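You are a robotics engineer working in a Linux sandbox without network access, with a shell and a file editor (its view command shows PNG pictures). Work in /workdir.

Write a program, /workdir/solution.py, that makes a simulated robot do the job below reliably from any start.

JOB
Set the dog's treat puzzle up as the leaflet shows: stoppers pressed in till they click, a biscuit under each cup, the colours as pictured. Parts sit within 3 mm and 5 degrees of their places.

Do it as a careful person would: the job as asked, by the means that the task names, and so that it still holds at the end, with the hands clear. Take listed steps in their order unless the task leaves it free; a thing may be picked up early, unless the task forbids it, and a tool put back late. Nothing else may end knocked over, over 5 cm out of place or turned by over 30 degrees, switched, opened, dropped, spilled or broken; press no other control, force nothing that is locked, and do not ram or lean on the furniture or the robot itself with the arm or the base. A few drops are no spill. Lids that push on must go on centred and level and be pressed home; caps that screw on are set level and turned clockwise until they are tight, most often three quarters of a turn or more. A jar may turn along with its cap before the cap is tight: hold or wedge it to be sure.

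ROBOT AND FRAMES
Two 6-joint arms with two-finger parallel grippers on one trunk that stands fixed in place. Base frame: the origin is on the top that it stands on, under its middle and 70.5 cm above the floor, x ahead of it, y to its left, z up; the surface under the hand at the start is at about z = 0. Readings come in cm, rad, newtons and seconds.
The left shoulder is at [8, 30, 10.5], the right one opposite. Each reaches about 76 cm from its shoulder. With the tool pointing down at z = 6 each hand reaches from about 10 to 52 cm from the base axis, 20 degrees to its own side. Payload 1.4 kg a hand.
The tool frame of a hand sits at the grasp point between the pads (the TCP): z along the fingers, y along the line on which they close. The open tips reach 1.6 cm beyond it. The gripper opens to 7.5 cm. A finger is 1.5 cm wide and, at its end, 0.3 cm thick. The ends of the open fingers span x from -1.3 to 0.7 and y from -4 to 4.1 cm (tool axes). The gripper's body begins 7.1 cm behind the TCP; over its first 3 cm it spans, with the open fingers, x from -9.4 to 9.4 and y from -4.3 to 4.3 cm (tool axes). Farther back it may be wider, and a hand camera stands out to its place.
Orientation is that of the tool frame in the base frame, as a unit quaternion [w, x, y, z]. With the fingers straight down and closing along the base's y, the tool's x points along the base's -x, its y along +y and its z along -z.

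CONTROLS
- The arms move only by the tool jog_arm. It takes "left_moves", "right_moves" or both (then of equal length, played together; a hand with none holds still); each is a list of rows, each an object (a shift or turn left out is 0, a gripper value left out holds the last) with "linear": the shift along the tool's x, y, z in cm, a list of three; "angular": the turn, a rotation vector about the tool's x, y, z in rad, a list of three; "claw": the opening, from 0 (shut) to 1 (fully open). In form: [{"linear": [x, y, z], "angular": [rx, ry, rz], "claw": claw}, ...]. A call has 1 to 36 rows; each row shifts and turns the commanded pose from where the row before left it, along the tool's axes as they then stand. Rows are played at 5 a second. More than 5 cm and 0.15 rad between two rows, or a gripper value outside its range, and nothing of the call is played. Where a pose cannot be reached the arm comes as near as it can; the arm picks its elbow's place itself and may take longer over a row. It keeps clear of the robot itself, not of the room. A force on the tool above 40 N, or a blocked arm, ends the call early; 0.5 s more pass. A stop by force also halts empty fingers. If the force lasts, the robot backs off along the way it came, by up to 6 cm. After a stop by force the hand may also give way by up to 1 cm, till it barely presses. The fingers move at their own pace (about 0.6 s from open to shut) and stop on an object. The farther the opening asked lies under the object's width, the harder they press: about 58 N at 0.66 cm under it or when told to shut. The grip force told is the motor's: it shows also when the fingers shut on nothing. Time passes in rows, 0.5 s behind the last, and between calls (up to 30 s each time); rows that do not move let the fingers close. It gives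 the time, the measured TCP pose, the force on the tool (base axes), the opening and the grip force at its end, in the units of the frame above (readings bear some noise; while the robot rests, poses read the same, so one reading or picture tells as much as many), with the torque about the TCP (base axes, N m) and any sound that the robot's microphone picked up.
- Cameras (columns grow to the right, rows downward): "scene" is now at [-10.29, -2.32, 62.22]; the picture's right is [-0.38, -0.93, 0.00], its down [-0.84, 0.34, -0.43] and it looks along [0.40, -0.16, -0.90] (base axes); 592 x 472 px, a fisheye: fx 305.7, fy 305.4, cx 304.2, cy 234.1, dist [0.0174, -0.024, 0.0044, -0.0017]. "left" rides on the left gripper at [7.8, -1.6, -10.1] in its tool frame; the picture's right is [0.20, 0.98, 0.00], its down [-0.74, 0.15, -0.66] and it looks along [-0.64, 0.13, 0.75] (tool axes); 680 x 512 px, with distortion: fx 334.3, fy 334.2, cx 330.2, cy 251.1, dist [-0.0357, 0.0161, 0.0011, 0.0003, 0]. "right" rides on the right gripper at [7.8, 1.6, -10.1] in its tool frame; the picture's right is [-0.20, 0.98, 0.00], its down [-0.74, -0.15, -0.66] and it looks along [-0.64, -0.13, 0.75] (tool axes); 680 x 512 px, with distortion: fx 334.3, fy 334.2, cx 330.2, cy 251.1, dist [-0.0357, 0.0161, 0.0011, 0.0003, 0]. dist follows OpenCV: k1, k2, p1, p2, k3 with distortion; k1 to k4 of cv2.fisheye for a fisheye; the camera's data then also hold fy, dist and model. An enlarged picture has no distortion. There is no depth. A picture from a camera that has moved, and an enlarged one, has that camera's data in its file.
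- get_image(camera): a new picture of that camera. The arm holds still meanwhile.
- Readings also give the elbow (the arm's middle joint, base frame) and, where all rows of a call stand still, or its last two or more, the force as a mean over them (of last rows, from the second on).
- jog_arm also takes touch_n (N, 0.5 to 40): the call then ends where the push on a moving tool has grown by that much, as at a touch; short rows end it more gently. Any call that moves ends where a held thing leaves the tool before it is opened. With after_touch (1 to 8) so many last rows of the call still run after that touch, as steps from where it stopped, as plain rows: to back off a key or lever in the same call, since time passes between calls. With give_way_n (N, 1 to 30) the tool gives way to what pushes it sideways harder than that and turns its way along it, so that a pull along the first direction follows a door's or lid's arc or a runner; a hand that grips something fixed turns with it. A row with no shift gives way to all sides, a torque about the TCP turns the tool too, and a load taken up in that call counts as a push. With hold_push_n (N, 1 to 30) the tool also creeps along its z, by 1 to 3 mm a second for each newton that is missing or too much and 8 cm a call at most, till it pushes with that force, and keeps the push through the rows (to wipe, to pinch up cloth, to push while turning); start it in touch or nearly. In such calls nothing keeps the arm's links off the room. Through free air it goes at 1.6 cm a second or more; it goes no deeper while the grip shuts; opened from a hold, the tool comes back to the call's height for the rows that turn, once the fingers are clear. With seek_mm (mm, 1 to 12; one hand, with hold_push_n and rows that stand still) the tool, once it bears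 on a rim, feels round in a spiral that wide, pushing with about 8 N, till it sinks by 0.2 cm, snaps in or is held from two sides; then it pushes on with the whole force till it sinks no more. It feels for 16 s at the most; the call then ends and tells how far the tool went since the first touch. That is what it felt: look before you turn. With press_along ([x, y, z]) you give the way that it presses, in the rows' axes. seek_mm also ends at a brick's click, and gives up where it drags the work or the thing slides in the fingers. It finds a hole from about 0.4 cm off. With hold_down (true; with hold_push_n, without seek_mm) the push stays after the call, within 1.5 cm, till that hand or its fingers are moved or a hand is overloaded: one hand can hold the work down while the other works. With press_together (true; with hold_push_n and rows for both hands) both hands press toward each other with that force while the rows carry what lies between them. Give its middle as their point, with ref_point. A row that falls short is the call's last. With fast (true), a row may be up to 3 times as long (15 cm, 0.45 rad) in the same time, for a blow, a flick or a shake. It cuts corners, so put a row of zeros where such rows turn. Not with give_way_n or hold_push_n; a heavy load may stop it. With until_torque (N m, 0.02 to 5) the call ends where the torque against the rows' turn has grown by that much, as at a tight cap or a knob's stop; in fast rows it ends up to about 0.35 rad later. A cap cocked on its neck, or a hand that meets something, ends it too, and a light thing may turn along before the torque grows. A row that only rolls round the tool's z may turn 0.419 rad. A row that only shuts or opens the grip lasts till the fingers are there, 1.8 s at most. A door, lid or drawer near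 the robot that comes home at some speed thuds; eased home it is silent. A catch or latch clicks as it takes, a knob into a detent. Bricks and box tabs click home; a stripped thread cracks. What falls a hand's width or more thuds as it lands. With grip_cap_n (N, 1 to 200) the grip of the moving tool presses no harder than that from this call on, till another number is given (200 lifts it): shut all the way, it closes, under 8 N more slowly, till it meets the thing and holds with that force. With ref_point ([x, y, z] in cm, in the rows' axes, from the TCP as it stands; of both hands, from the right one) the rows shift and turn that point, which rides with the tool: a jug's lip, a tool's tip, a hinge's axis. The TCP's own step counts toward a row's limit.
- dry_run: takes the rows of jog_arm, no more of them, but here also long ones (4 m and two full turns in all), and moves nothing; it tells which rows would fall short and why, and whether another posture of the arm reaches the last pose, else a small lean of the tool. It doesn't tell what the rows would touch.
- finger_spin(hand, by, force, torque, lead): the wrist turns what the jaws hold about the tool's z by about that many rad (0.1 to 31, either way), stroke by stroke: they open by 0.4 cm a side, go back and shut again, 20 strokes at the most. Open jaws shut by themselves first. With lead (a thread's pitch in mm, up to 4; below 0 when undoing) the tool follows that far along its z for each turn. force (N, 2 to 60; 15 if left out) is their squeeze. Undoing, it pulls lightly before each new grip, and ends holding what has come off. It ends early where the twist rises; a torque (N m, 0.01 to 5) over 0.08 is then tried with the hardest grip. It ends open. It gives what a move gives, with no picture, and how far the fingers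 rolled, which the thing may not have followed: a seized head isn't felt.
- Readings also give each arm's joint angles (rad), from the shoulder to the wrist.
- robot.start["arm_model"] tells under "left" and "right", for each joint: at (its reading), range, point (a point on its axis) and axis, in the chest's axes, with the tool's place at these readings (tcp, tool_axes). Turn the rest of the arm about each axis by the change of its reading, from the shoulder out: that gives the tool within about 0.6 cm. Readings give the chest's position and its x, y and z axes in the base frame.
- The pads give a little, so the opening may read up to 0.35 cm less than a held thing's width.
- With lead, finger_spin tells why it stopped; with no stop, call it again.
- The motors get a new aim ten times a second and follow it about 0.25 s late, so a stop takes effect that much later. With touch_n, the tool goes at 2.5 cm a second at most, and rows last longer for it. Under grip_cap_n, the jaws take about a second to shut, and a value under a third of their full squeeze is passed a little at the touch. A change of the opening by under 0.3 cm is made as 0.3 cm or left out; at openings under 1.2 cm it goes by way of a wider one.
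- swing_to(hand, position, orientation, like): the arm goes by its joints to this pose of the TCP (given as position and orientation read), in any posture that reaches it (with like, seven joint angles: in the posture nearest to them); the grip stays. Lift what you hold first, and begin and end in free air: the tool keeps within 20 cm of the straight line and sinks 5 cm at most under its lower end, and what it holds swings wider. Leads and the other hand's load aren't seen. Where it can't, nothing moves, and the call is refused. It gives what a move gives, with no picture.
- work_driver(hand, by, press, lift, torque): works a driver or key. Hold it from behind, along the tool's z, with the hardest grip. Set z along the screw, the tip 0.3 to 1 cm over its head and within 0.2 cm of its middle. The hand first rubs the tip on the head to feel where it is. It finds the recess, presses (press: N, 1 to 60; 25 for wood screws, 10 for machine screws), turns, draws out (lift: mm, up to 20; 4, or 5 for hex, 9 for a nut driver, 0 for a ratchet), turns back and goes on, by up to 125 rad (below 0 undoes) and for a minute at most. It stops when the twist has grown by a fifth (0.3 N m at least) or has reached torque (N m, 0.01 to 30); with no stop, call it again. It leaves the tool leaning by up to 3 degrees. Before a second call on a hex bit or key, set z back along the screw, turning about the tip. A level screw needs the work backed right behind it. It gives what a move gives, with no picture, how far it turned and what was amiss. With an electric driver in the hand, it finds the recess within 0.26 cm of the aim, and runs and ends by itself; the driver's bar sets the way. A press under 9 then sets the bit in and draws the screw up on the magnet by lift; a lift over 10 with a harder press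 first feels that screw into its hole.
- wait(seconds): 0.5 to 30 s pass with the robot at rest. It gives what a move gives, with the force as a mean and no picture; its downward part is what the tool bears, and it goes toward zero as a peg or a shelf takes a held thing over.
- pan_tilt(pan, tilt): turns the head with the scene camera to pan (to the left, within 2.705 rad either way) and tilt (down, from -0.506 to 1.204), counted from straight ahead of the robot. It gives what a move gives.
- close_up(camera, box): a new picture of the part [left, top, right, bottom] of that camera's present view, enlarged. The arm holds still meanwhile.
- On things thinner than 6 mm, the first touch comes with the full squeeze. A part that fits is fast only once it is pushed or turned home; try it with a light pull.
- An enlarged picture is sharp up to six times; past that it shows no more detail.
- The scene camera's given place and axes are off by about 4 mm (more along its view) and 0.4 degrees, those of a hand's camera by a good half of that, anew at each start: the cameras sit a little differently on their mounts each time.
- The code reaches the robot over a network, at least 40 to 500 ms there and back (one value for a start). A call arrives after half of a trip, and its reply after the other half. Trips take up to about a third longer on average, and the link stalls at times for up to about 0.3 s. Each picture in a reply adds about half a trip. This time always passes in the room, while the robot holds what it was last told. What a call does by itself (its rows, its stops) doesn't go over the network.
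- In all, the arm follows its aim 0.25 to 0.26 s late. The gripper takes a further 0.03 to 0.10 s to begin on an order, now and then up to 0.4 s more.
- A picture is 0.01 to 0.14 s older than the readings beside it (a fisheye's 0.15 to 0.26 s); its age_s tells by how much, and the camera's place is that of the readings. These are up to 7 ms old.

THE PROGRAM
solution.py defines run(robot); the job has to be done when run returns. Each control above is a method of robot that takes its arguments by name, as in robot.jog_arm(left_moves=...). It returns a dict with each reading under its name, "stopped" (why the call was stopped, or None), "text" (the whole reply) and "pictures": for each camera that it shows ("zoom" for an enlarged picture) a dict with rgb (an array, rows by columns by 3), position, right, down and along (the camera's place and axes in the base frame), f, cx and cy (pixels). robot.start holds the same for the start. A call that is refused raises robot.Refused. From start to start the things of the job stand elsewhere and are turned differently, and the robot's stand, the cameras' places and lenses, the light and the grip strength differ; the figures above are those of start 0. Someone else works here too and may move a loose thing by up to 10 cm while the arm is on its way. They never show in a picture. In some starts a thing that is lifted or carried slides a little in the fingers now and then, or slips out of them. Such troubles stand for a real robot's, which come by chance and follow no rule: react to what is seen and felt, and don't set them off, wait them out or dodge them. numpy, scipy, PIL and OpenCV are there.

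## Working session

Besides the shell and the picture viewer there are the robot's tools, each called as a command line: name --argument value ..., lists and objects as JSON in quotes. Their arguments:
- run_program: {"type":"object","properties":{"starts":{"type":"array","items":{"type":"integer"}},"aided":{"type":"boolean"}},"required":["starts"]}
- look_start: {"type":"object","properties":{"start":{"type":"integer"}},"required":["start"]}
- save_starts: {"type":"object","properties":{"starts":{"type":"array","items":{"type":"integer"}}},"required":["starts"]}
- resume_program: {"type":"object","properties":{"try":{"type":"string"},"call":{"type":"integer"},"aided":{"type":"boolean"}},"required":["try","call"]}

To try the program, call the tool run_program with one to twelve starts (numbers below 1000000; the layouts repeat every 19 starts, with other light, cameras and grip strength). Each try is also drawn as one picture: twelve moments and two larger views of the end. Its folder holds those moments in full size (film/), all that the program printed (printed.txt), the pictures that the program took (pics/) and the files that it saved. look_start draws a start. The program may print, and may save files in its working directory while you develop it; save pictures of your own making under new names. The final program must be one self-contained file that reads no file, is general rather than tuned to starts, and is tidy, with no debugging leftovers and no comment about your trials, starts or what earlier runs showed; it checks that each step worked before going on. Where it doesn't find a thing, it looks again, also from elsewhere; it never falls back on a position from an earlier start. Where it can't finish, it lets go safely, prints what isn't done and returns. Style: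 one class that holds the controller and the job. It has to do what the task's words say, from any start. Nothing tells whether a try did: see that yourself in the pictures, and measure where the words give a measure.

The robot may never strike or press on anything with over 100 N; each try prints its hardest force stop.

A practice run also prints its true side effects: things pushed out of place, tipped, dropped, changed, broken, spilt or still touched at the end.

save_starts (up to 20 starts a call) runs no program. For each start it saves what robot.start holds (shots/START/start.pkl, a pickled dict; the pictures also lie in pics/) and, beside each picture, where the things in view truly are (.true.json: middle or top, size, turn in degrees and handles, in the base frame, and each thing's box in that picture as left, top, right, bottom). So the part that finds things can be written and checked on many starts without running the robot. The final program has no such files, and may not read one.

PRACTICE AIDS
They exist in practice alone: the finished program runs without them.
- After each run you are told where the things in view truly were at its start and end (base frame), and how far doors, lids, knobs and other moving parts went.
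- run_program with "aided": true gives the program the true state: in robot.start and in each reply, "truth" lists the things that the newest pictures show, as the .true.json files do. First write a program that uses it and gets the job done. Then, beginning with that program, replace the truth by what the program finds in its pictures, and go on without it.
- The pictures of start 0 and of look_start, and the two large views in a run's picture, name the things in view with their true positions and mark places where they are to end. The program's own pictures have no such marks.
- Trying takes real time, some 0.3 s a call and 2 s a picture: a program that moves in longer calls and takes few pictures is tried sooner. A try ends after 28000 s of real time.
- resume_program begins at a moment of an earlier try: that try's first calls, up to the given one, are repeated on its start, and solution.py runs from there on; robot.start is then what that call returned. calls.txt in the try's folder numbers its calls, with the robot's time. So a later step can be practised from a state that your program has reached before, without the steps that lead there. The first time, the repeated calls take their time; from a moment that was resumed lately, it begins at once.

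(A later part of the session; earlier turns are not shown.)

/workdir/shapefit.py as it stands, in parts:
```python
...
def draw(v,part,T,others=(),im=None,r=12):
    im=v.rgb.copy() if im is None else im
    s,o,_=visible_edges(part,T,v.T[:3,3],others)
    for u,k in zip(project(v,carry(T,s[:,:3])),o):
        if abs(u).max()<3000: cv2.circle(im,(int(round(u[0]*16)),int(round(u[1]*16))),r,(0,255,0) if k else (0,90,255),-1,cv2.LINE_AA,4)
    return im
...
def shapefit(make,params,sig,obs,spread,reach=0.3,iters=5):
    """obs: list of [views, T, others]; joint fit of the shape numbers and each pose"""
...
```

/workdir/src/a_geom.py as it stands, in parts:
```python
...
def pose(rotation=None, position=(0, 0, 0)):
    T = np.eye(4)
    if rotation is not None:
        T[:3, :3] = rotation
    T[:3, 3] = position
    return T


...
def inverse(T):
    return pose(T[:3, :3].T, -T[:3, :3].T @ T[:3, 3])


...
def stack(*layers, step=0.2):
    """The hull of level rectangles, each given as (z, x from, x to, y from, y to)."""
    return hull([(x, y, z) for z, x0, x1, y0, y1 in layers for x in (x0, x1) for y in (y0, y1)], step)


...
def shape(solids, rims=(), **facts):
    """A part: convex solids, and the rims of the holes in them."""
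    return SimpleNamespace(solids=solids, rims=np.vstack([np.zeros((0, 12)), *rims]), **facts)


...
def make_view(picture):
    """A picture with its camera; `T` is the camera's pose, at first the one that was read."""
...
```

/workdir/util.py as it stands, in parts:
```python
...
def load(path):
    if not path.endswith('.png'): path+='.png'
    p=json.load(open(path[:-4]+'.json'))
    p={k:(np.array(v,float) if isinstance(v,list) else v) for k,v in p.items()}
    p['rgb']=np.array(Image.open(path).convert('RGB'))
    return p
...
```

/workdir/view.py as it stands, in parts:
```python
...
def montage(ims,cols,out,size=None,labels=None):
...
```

View /workdir/tmp/a.png

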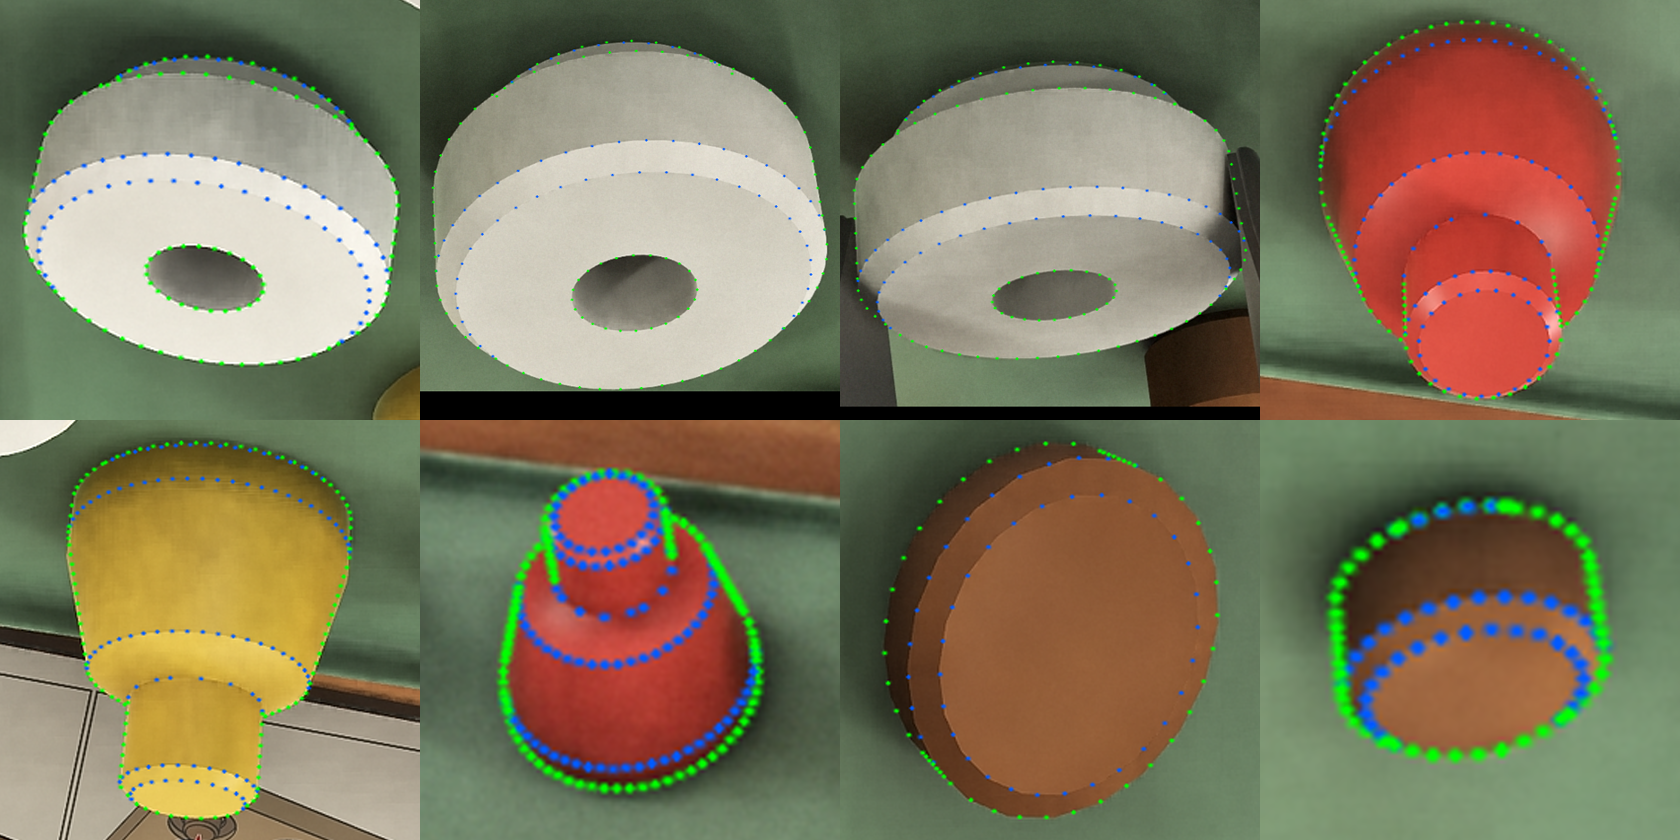

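View /workdir/tmp/b.png

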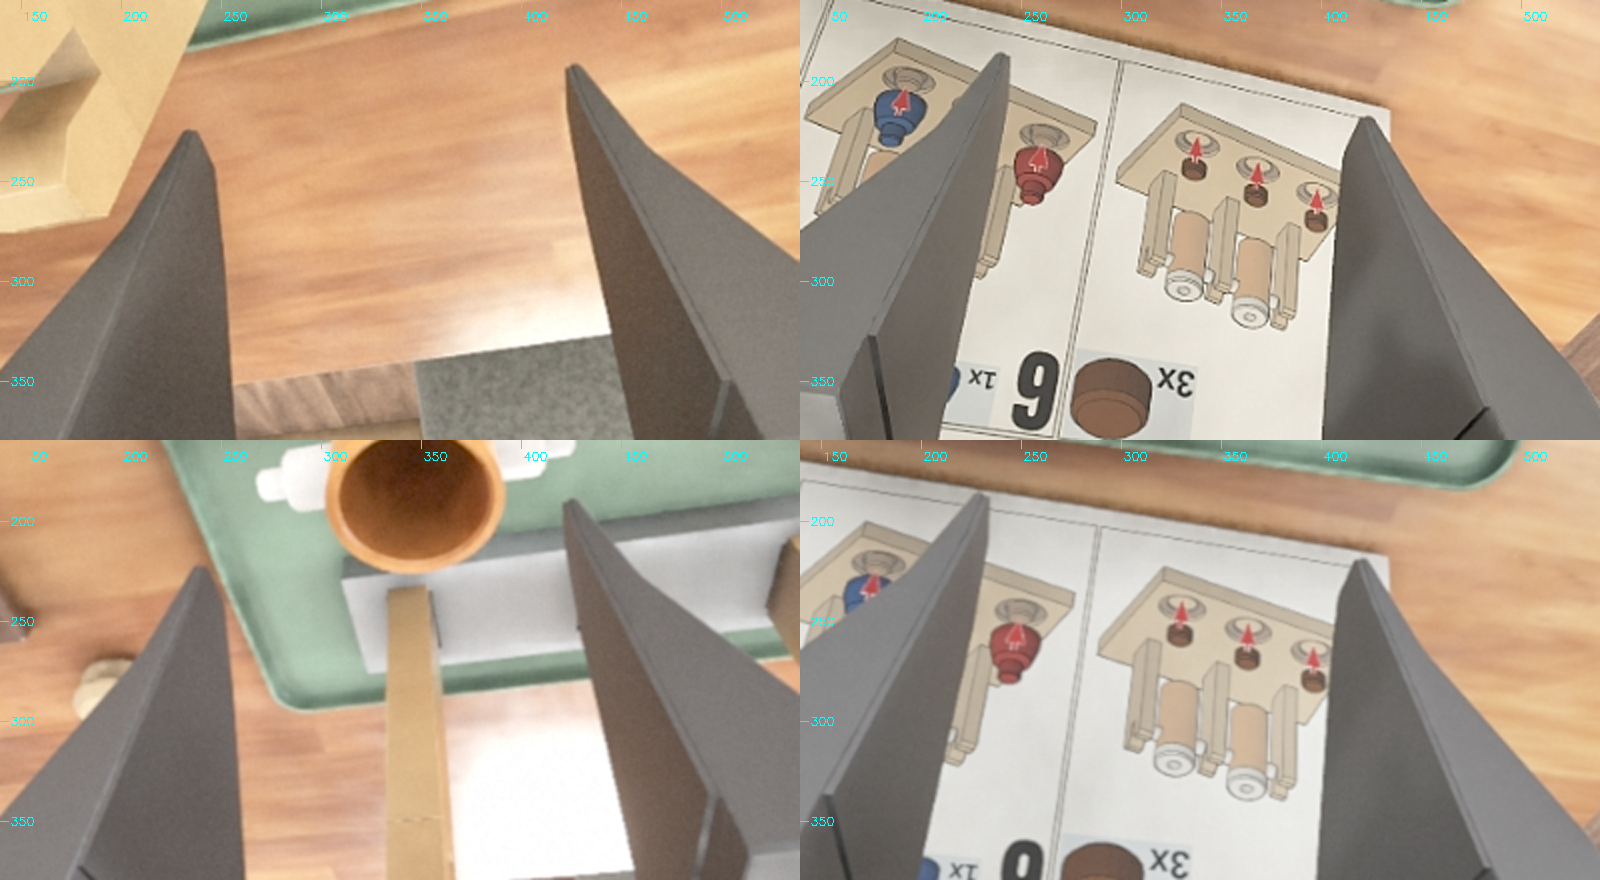

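```bash
cd /workdir; cat > tmp/f3.py <<'EOF'
import sys; sys.path.insert(0,'/workdir'); sys.path.insert(0,'/workdir/tmp')
from f1 import *
def fingers(gap=7.5,xb=.65,xt=-.5,t0=.25,i0=0,zk=-.7,xk=-2.6,tk=.7,ik=.1,x2=-5.5,t2=2.,i2=.3,xb0=.5,zt=1.6):
    s=[]
    for k in (-1,1):
        L=lambda z,x0,x1,a,b:(z,x0,x1,k*(gap/2+a),k*(gap/2+b))
        s+=[stack(L(zt,xt,xb0,i0,t0),L(zk,xk,xb,ik,tk),step=.1),stack(L(zk,xk,xb,ik,tk),L(-3.5,x2,xb,i2,t2))]
    return shape(s,middle=np.zeros(3),blur=.03)
def tool(r,h): return pose(Rotation.from_quat(np.roll(r[h+'_orientation'],-1)).as_matrix(),r[h+'_position'])
if __name__=='__main__':
    obs=[]; sp=np.array([.2,.2,.2,.1,.1,.1])
    occ=shape([stack((-3.3,-9,3,-9,9),(-4,-9,3,-9,9))],blur=0)
    for i in range(19):
        d=pickle.load(open(f'/workdir/shots/{i}/start.pkl','rb'))
        for h in ('left','right'):
            v=make_view(d['pictures'][h]); v.T=inverse(tool(d,h))@v.T
            if i<1: print(v.T)
            obs.append([[v],np.eye(4),[(occ,np.eye(4))]])
    p=dict(xb=.65,xt=-.5,t0=.25,i0=0,zk=-.7,xk=-2.6,tk=.7,ik=.1,x2=-5.5,t2=2.,i2=.3,xb0=.5,zt=1.6)
    p=shapefit(fingers,p,dict(xb=.1,xt=.3,t0=.1,i0=.1,zk=.5,xk=.3,tk=.2,ik=.1,x2=.4,t2=.3,i2=.2,xb0=.2,zt=.05),obs,sp,reach=.7,iters=8)
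    F=fingers(**p)
    t=np.array([o[1][:3,3] for o in obs]); print(t[::2].mean(0),t[1::2].mean(0),t.std(0),np.abs(t).max(0))
    montage([cv2.resize(draw(o[0][0],F,o[1],o[2],r=8)[160:380,140:540],None,fx=2,fy=2) for o in (obs[1],obs[26])],2,'/workdir/tmp/a.png')
EOF
time python3 tmp/f3.py
```

```text
[[  0.203  -0.739  -0.643   7.808]
 [  0.979   0.154   0.132  -1.586]
 [  0.002  -0.656   0.755 -10.051]
 [  0.      0.      0.      1.   ]]
[[ -0.204  -0.738  -0.643   7.857]
 [  0.979  -0.152  -0.136   1.622]
 [  0.002  -0.657   0.754 -10.065]
 [  0.      0.      0.      1.   ]]
{'xb': '0.586±0.043', 'xt': '-0.512±0.055', 't0': '0.298±0.018', 'i0': '0.017±0.017', 'zk': '-0.667±0.432', 'xk': '-2.635±0.292', 'tk': '0.675±0.076', 'ik': '0.027±0.018', 'x2': '-5.500±0.400', 't2': '2.000±0.300', 'i2': '0.300±0.200', 'xb0': '0.553±0.041', 'zt': '1.563±0.045'} [1.0, 1.0, 1.0, 1.0, 1.0, 1.0, 1.0, 1.0, 1.0, 1.0, 1.0, 1.0, 1.0, 0.76, 1.0, 0.94, 1.0, 0.89, 1.0, 1.0, 1.0, 0.65, 1.0, 0.92, 1.0, 1.0, 1.0, 0.65, 1.0, 1.0, 1.0, 0.69, 1.0, 0.69, 1.0, 1.0, 1.0, 0.65]
[-0.019  0.008  0.026] [ 0.008 -0.039 -0.058] [0.21  0.146 0.2  ] [0.576 0.291 0.479]
real	0m10.952s
user	0m10.722s
sys	0m0.370s
```

View /workdir/tmp/a.png

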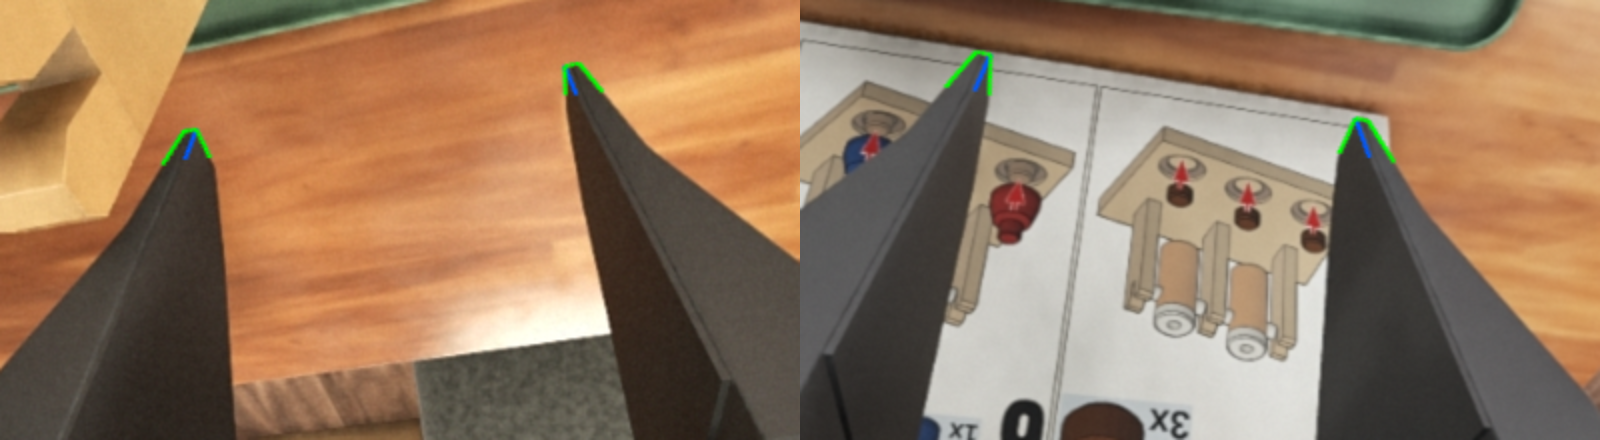

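```bash
cd /workdir && ls -la . src tmp runs && cat src/a_geom.py
```

```text
.:
total 64
drwxr-xr-x  8 agent agent 4096 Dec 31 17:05 .
drwxr-xr-x 22 root  root  4096 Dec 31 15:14 ..
-rw-r--r--  1 agent agent 2523 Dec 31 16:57 dev.py
-rw-r--r--  1 agent agent 2177 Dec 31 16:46 kin.py
drwxr-xr-x  2 agent agent 4096 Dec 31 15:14 pics
drwxr-xr-x 11 agent agent 4096 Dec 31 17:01 runs
-rw-r--r--  1 agent agent 3061 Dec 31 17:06 shapefit.py
drwxr-xr-x 21 agent agent 4096 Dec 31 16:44 shots
-rw-r--r--  1 agent agent 3914 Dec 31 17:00 solution.py
drwxr-xr-x  2 agent agent 4096 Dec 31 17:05 src
drwxr-xr-x  3 agent agent 4096 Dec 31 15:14 start0
drwxr-xr-x  2 agent agent 4096 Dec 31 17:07 tmp
-rw-r--r--  1 agent agent  823 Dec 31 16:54 util.py
-rw-r--r--  1 agent agent  826 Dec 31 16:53 view.py
-rw-r--r--  1 agent agent 4695 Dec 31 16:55 vis.py

runs:
total 44
drwxr-xr-x 11 agent agent 4096 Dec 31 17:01 .
drwxr-xr-x  8 agent agent 4096 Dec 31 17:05 ..
drwxr-xr-x  3 agent agent 4096 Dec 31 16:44 002_start1
drwxr-xr-x  4 agent agent 4096 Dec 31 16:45 003_start0
drwxr-xr-x  4 agent agent 4096 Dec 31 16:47 004_start0
drwxr-xr-x  4 agent agent 4096 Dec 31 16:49 005_start0
drwxr-xr-x  4 agent agent 4096 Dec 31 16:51 006_start0
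drwxr-xr-x  4 agent agent 4096 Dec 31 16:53 007_start0
drwxr-xr-x  4 agent agent 4096 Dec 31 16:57 008_start0
drwxr-xr-x  4 agent agent 4096 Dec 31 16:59 009_start0
drwxr-xr-x  4 agent agent 4096 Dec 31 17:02 010_start0

src:
total 28
drwxr-xr-x 2 agent agent  4096 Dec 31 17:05 .
drwxr-xr-x 8 agent agent  4096 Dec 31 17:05 ..
-rw-r--r-- 1 agent agent 18187 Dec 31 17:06 a_geom.py

tmp:
total 9780
drwxr-xr-x 2 agent agent    4096 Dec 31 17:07 .
drwxr-xr-x 8 agent agent    4096 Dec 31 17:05 ..
-rw-r--r-- 1 agent agent  600050 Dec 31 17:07 a.png
-rw-r--r-- 1 agent agent 1300515 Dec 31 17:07 b.png
-rw-r--r-- 1 agent agent    3370 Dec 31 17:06 f1.py
-rw-r--r-- 1 agent agent    2057 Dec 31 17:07 f2.py
-rw-r--r-- 1 agent agent    1479 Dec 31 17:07 f3.py
-rw-r--r-- 1 agent agent   13554 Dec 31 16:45 layouts.txt
-rw-r--r-- 1 agent agent 4093051 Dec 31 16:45 m0.png
-rw-r--r-- 1 agent agent 3974876 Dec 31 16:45 m1.png
"""Sets up the dog's treat puzzle in the leaflet's order: uprights, bottles, stoppers, biscuits, cups.

Lengths are in cm and poses are 4x4 matrices. Every part has a solid model. Its pose is measured by
fitting the model's edges to a picture; a held part and its seat are measured in the same picture,
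so the errors of the arm and of the camera's mount drop out of the last correction.
"""
from types import SimpleNamespace

import cv2
import numpy as np
from scipy.optimize import least_squares
from scipy.spatial import ConvexHull
from scipy.spatial.transform import Rotation

X, Y, Z = np.eye(3)
DEG = np.pi / 180


# ---------------------------------------------------------------- poses

def pose(rotation=None, position=(0, 0, 0)):
    T = np.eye(4)
    if rotation is not None:
        T[:3, :3] = rotation
    T[:3, 3] = position
    return T


def shift(x=0.0, y=0.0, z=0.0):
    return pose(None, (x, y, z))


def turn(vector):
    """The pose that turns about the origin by a rotation vector."""
    return pose(cv2.Rodrigues(np.asarray(vector, float))[0])


def turn_about(point, vector):
    return shift(*point) @ turn(vector) @ shift(*-np.asarray(point))


def inverse(T):
    return pose(T[:3, :3].T, -T[:3, :3].T @ T[:3, 3])


def carry(T, points):
    return np.asarray(points, float) @ T[:3, :3].T + T[:3, 3]


def rotvec(T):
    return Rotation.from_matrix(T[:3, :3]).as_rotvec()


def unit(v):
    v = np.asarray(v, float)
    return v / np.maximum(np.linalg.norm(v, axis=-1, keepdims=True), 1e-9)


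def heading(T):
    """Direction of a pose's x axis seen from above, in degrees."""
    return np.degrees(np.arctan2(T[1, 0], T[0, 0]))


def tilt(T):
    """Angle between a pose's z axis and the vertical, in degrees."""
    return np.degrees(np.arccos(np.clip(T[2, 2], -1, 1)))


def wrap(degrees, period=360):
    return (degrees + period / 2) % period - period / 2


def level(position, yaw=0.0):
    return shift(*position) @ turn(Z * yaw * DEG)


def tool_pose(position, yaw, lean):
    """Fingers down, leaning by `lean` degrees towards the heading `yaw` and closing across it."""
    return level(position, yaw) @ turn(Y * (180 - lean) * DEG)


def between(A, B, share):
    start, end = A[:3, 3], B[:3, 3]
    rotation = A[:3, :3] @ turn(rotvec(inverse(A) @ B) * share)[:3, :3]
    return pose(rotation, start + (end - start) * share)


def difference(A, B):
    """Shift and turn (base axes) that lead from pose A to pose B."""
    return np.r_[B[:3, 3] - A[:3, 3], rotvec(B @ inverse(A))]


# ---------------------------------------------------------------- solid models
# An edge sample is a row: point, tangent, and the normals of the two faces that meet there.

def line_samples(a, b, normal_a, normal_b, step=0.2):
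    a, b = np.asarray(a, float), np.asarray(b, float)
    count = max(1, int(round(np.linalg.norm(b - a) / step)))
    points = a + np.outer((np.arange(count) + 0.5) / count, b - a)
    return np.hstack([points, np.tile(np.r_[unit(b - a), normal_a, normal_b], (count, 1))])


def ring_samples(centre, radius, slope_a, slope_b, count=48):
    """A level circle; a slope is the (radial, upward) normal of an adjoining face."""
    angle = np.arange(count) * 2 * np.pi / count
    radial = np.c_[np.cos(angle), np.sin(angle), np.zeros(count)]
    normals = [radial * out + Z * up for out, up in (slope_a, slope_b)]
    return np.hstack([np.asarray(centre) + radius * radial, np.cross(Z, radial)] + normals)


def moved_samples(T, samples):
    rows = samples.reshape(-1, 4, 3) @ T[:3, :3].T
    rows[:, 0] += T[:3, 3]
    return rows.reshape(-1, 12)


def core_of(corners, count=40):
    """Points spread through the inside of a convex solid."""
    mixes = np.random.default_rng(0).dirichlet(np.full(len(corners), 1.5 / len(corners)), count)
    return 0.8 * mixes @ corners + 0.2 * corners.mean(0)


def hull(points, step=0.2):
    """A convex solid with flat faces."""
    points = np.asarray(points, float)
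    mesh = ConvexHull(points)
    edges = []
    for i, neighbours in enumerate(mesh.neighbors):
        for j in neighbours[neighbours > i]:
            normal_a, normal_b = mesh.equations[i, :3], mesh.equations[j, :3]
            if normal_a @ normal_b < 0.995:
                a, b = np.intersect1d(mesh.simplices[i], mesh.simplices[j])
                edges.append(line_samples(points[a], points[b], normal_a, normal_b, step))
    planes = np.unique(mesh.equations.round(5), axis=0)
    return SimpleNamespace(planes=planes, edges=np.vstack(edges), corners=points, core=core_of(points), profile=None)


def stack(*layers, step=0.2):
    """The hull of level rectangles, each given as (z, x from, x to, y from, y to)."""
    return hull([(x, y, z) for z, x0, x1, y0, y1 in layers for x in (x0, x1) for y in (y0, y1)], step)


def lathe(profile, T=np.eye(4)):
    """A convex solid of revolution about the z axis of T, from (radius, height) pairs."""
    profile = np.asarray(profile, float)
    slopes = [(0, -1)] + [unit([dz, -dr]) for dr, dz in np.diff(profile, axis=0)] + [(0, 1)]
    rings = [ring_samples(Z * z, r, slopes[i], slopes[i + 1], max(16, int(24 * r)))
             for i, (r, z) in enumerate(profile)]
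    angle = np.arange(16) * np.pi / 8
    corners = carry(T, np.vstack([np.c_[r * np.cos(angle), r * np.sin(angle), np.full(16, z)] for r, z in profile]))
    planes = np.unique(ConvexHull(corners).equations.round(5), axis=0)
    return SimpleNamespace(planes=planes, edges=moved_samples(T, np.vstack(rings)), corners=corners,
                           core=core_of(corners), profile=profile, slopes=slopes[1:-1], frame=T)


def lathe_outline(solid, eye):
    """The lines along which a solid of revolution curves away from the eye."""
    eye = carry(inverse(solid.frame), eye)
    distance, bearing = np.hypot(eye[0], eye[1]), np.arctan2(eye[1], eye[0])
    lines = [np.zeros((0, 12))]
    for (r0, z0), (r1, z1), (out, up) in zip(solid.profile, solid.profile[1:], solid.slopes):
        cosine = (r0 - up * (eye[2] - z0) / out) / max(distance, 1e-6)
        for side in (-1, 1) if abs(cosine) < 1 else ():
            angle = bearing + side * np.arccos(cosine)
            radial = np.array([np.cos(angle), np.sin(angle), 0])
            a, b, normal = radial * r0 + Z * z0, radial * r1 + Z * z1, radial * out + Z * up
            towards = 0.1 * unit(eye - a)
            lines.append(line_samples(a, b, normal + towards, normal - towards))
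    return moved_samples(solid.frame, np.vstack(lines))


def shape(solids, rims=(), **facts):
    """A part: convex solids, and the rims of the holes in them."""
    return SimpleNamespace(solids=solids, rims=np.vstack([np.zeros((0, 12)), *rims]), **facts)


def hidden_by(solid, points, eye, margin):
    """Which points have the solid, grown by the margin, between them and the eye."""
    start = points @ solid.planes[:, :3].T + solid.planes[:, 3] - margin
    rate = (eye - points) @ solid.planes[:, :3].T
    at = -start / np.where(np.abs(rate) < 1e-9, 1e-9, rate)
    enter = np.where(rate <= -1e-9, at, 0).max(axis=1, initial=0)
    leave = np.where(rate > -1e-9, at, 1).min(axis=1, initial=1)
    return enter < leave


def depth_in(solid, points):
    """How far points lie inside a solid; outside it, minus a lower bound of their distance."""
    return -(points @ solid.planes[:, :3].T + solid.planes[:, 3]).max(axis=-1)


def hidden_by_others(points, eye, others):
    hidden = np.zeros(len(points), bool)
    for other, place in others:
        back = inverse(place)
        for solid in other.solids:
            hidden[~hidden] = hidden_by(solid, carry(back, points[~hidden]), carry(back, eye), other.blur)
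    return hidden


def visible_edges(part, T, eye, others=()):
    """The part's edge samples that the eye sees, which lie on its outline, and their solids' numbers."""
    local_eye = carry(inverse(T), eye)
    groups = []
    for solid in part.solids:
        samples = solid.edges
        if solid.profile is not None:
            samples = np.vstack([samples, lathe_outline(solid, local_eye)])
        for other in part.solids:
            if other is not solid:
                samples = samples[depth_in(other, samples[:, :3]) < -0.015]
        groups.append(samples)
    groups[0] = np.vstack([groups[0], part.rims])
    samples = np.vstack(groups)
    owner = np.repeat(np.arange(len(groups)), [len(group) for group in groups])
    sight = local_eye - samples[:, :3]
    front_a, front_b = (samples[:, 6:9] * sight).sum(1) > 0, (samples[:, 9:] * sight).sum(1) > 0
    seen, outline = front_a | front_b, front_a ^ front_b
    for solid in part.solids:
        seen[seen] = ~hidden_by(solid, samples[seen, :3], local_eye, -0.02)
    seen[seen] = ~hidden_by_others(carry(T, samples[seen, :3]), eye, others)
    return samples[seen], outline[seen], owner[seen]


# ---------------------------------------------------------------- pictures

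def make_view(picture):
    """A picture with its camera; `T` is the camera's pose, at first the one that was read."""
    u, _, vt = np.linalg.svd(np.stack([picture["right"], picture["down"], picture["along"]], 1))
    read = pose(u @ vt, picture["position"])
    rgb = np.ascontiguousarray(picture["rgb"][..., :3])
    return SimpleNamespace(
        rgb=rgb, smooth=cv2.GaussianBlur(rgb.astype(np.float32), (0, 0), 0.7), read=read, T=read.copy(),
        size=np.array(rgb.shape[1::-1]), f=np.array([picture["f"], picture.get("fy", picture["f"])]),
        centre=np.array([picture["cx"], picture["cy"]]), fisheye=picture.get("model") == "fisheye",
        dist=np.asarray(picture.get("dist", np.zeros(5)), float))


def project(view, points):
    """Pixels of points in the base frame; points behind the camera land far outside the picture."""
    local = carry(inverse(view.T), points)
    depth = np.maximum(local[..., 2], 1e-3)
    x, y, k = local[..., 0] / depth, local[..., 1] / depth, view.dist
    r2 = x * x + y * y
    if view.fisheye:
        radius = np.sqrt(r2) + 1e-9
        angle = np.arctan(radius)
        gain = angle / radius * np.polyval([k[3], k[2], k[1], k[0], 1], angle * angle)
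        x, y = x * gain, y * gain
    else:
        r2 = np.minimum(r2, 2.5)
        gain = 1 + r2 * (k[0] + r2 * (k[1] + r2 * k[4]))
        skew = 2 * np.clip(k[2] * y + k[3] * x, -0.1, 0.1)
        x, y = x * (gain + skew) + k[3] * r2, y * (gain + skew) + k[2] * r2
    return np.stack([x, y], -1) * view.f + view.centre


def in_picture(view, pixels, margin=3):
    return ((pixels > margin) & (pixels < view.size - 1 - margin)).all(-1)


def sample(image, pixels):
    """The image's values at pixels, given as an array of any shape that ends in 2."""
    flat = np.clip(pixels.reshape(-1, 2), -10, 5000).astype(np.float32)
    count = len(flat)
    flat = np.vstack([flat, np.zeros((256 - count % 256, 2), np.float32)]).reshape(-1, 256, 2)
    values = cv2.remap(image, flat, None, cv2.INTER_LINEAR, borderMode=cv2.BORDER_REPLICATE)
    return values.reshape(-1, *image.shape[2:])[:count].reshape(pixels.shape[:-1] + image.shape[2:])


def chroma(rgb):
    """Colour without brightness: a point in the plane whose angle is the hue; grey lies at 0."""
    rgb = np.asarray(rgb, float)
    return rgb @ np.array([[1, 0], [-0.5, 0.866], [-0.5, -0.866]]) / (rgb.sum(-1, keepdims=True) + 20)


def likeness(colours, reference, slack=1.0):
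    """1 where colours have the reference's chroma, falling quickly with hue and slowly with saturation."""
    size = np.linalg.norm(reference, axis=-1)
    along = unit(reference + 1e-6)
    offset = chroma(colours) - reference
    saturation = (offset * along).sum(-1) / (0.05 + 0.4 * size)
    hue = (offset * along[..., ::-1] * [1, -1]).sum(-1) / (0.035 + 0.03 * size)
    return np.exp(-0.5 * (saturation ** 2 + hue ** 2) / slack ** 2)


def seen_colours(view, points, others=()):
    """The picture's colours at those of the points that it shows."""
    pixels = project(view, points)
    return sample(view.smooth, pixels[in_picture(view, pixels) & ~hidden_by_others(points, view.T[:3, 3], others)])


def edge_candidates(view, part, T, others, reach):
    """For each visible edge sample, the likeliest colour steps across it within `reach` cm."""
    samples, outline, owner = visible_edges(part, T, view.T[:3, 3], others)
    keep = in_picture(view, project(view, carry(T, samples[:, :3])))
    if keep.sum() < 3:
        return None
    samples, outline, owner = samples[keep], outline[keep], owner[keep]
    placed = moved_samples(T, samples)
    points = placed[:, :3]
    pixels = project(view, points)
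    along = unit(project(view, points + 0.01 * placed[:, 3:6]) - pixels)
    across = along[:, ::-1] * [1, -1]
    outward = project(view, points + 0.01 * (placed[:, 6:9] + placed[:, 9:])) - pixels
    across *= np.where((outward * across).sum(1) < 0, -1, 1)[:, None]
    scale = view.f[0] / np.median(np.linalg.norm(points - view.T[:3, 3], axis=1))
    span = max(2.5, reach * scale)
    step = max(0.5, span / 30)
    offsets = np.arange(-np.ceil(span / step) - 2, np.ceil(span / step) + 3) * step
    line = pixels[:, None] + offsets[:, None] * across[:, None]
    profile = sum(sample(view.smooth, line + side * along[:, None]) for side in (-2, 0, 2)) / 3
    slope = np.linalg.norm(profile[:, 2:] - profile[:, :-2], axis=2)
    peaks = np.where((slope[:, 1:-1] > slope[:, :-2]) & (slope[:, 1:-1] >= slope[:, 2:]), slope[:, 1:-1], 0)
    best = np.argsort(-peaks, axis=1)[:, :5]
    before, top, after = (np.take_along_axis(slope, best + i, 1) for i in range(3))
    refinement = np.clip(0.5 * (before - after) / np.minimum(before - 2 * top + after, -1e-6), -1, 1)
    offset = offsets[best + 2] + refinement * step
    strength = np.maximum(np.take_along_axis(peaks, best, 1) - 2, 0)
    weight = strength / (strength + 6)
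    inner, outer = (sample(view.smooth, pixels[:, None] + (offset + side)[..., None] * across[:, None])
                    for side in (-2, 2))
    for number, solid in enumerate(part.solids):
        rows = outline & (owner == number)
        colours = seen_colours(view, carry(T, solid.core), others) if rows.any() else ()
        if len(colours) > 3:
            own = np.median(chroma(colours), axis=0)
            weight[rows] *= (0.2 + 0.8 * likeness(inner[rows], own, 1.5)) * (1 - 0.4 * likeness(outer[rows], own))
    weight[~outline] *= 0.3
    return SimpleNamespace(view=view, points=samples[:, :3], outline=outline, pixels=pixels, across=across,
                           offset=offset, weight=weight, span=span, scale=scale)


def edge_slopes(found, T):
    """By how many pixels each sample moves across its edge for 1 cm along each of the part's axes."""
    points = carry(T, found.points)
    pixels = project(found.view, points)
    return np.stack([((project(found.view, points + 1e-3 * axis) - pixels) * found.across).sum(1) * 1e3
                     for axis in T[:3, :3].T], 1)


def best_shift(found, T, spread, reach):
    """The shift within reach at which the most edge samples meet a candidate."""
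    ranges = [np.linspace(-1, 1, 11) * min(reach, 3 * s) if s > reach / 12 else [0.0] for s in spread[:3]]
    shifts = np.stack(np.meshgrid(*ranges), -1).reshape(-1, 3)
    votes, total = np.zeros(len(shifts)), 0
    for f in found:
        some = slice(None, None, 1 + len(f.points) // 250)
        gaps = f.offset[some, None] - (edge_slopes(f, T)[some] @ shifts.T)[..., None]
        near = np.maximum(1 - np.abs(gaps) / max(1.5, f.span / 4), 0)
        votes += (near * f.weight[some, None]).max(2).sum(0)
        total += len(gaps)
    return shifts[np.argmax(votes - 0.01 * total * ((shifts / spread[:3]) ** 2).sum(1))]


def edge_residuals(found, T, tolerance):
    """Each sample's distance in pixels to its likeliest candidate, with that match's weight."""
    moved = ((project(found.view, carry(T, found.points)) - found.pixels) * found.across).sum(1)
    gaps = found.offset - moved[:, None]
    weights = found.weight / (1 + (gaps / tolerance) ** 2) ** 2
    best = weights.argmax(1)[:, None]
    return np.take_along_axis(gaps, best, 1)[:, 0], np.take_along_axis(weights, best, 1)[:, 0]


def fit(views, part, guess, spread, reach, others=(), start=None):
    """Fits a part's pose to the edges in the views, looking up to `reach` cm from `start` or the guess.

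    `spread` is how far the pose may be from the guess: three shifts (cm) and three turns (degrees,
    about the part's middle), in its own axes. `share` tells how much of the outline was found.
    """
    def candidates(distance):
        return [f for f in (edge_candidates(view, part, T, others, distance) for view in views) if f]

    spread = np.asarray(spread, float)
    prior = 1 / np.r_[spread[:3], spread[3:] * DEG] ** 2
    centred = shift(*part.middle)
    T = guess if start is None else start
    if reach > 0.25:
        T = T @ shift(*best_shift(candidates(reach), T, spread, reach))
        reach *= 0.6
    reaches = [reach]
    while reaches[-1] > 0.1:
        reaches.append(reaches[-1] * 0.55)
    for stage in reaches + reaches[-1:]:
        found = candidates(stage)
        for narrowing in (0.6, 0.45, 0.35, 0.25):
            offset = inverse(guess @ centred) @ T @ centred
            normal, pull = np.diag(prior), -prior * np.r_[offset[:3, 3], rotvec(offset)]
            for f in found:
                gaps, weights = edge_residuals(f, T, max(f.span * narrowing, 0.7))
                weights = weights / (0.3 + (0.02 * f.scale) ** 2)
                slopes = edge_slopes(f, T)
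                jacobian = np.hstack([slopes, np.cross(f.points - part.middle, slopes)])
                normal += jacobian.T @ (jacobian * weights[:, None])
                pull += jacobian.T @ (gaps * weights)
            step = np.linalg.solve(normal, pull)
            T = T @ centred @ shift(*step[:3]) @ turn(step[3:]) @ inverse(centred)
    hits, count, score = 0, 0, 0.0
    for f in found:
        weights = edge_residuals(f, T, 1.0 + 0.03 * f.scale)[1]
        hits += (f.outline & (weights > 0.12)).sum()
        count += f.outline.sum()
        score += weights.sum()
    return SimpleNamespace(T=T, hits=hits, share=hits / max(count, 12), score=score, information=normal)
```

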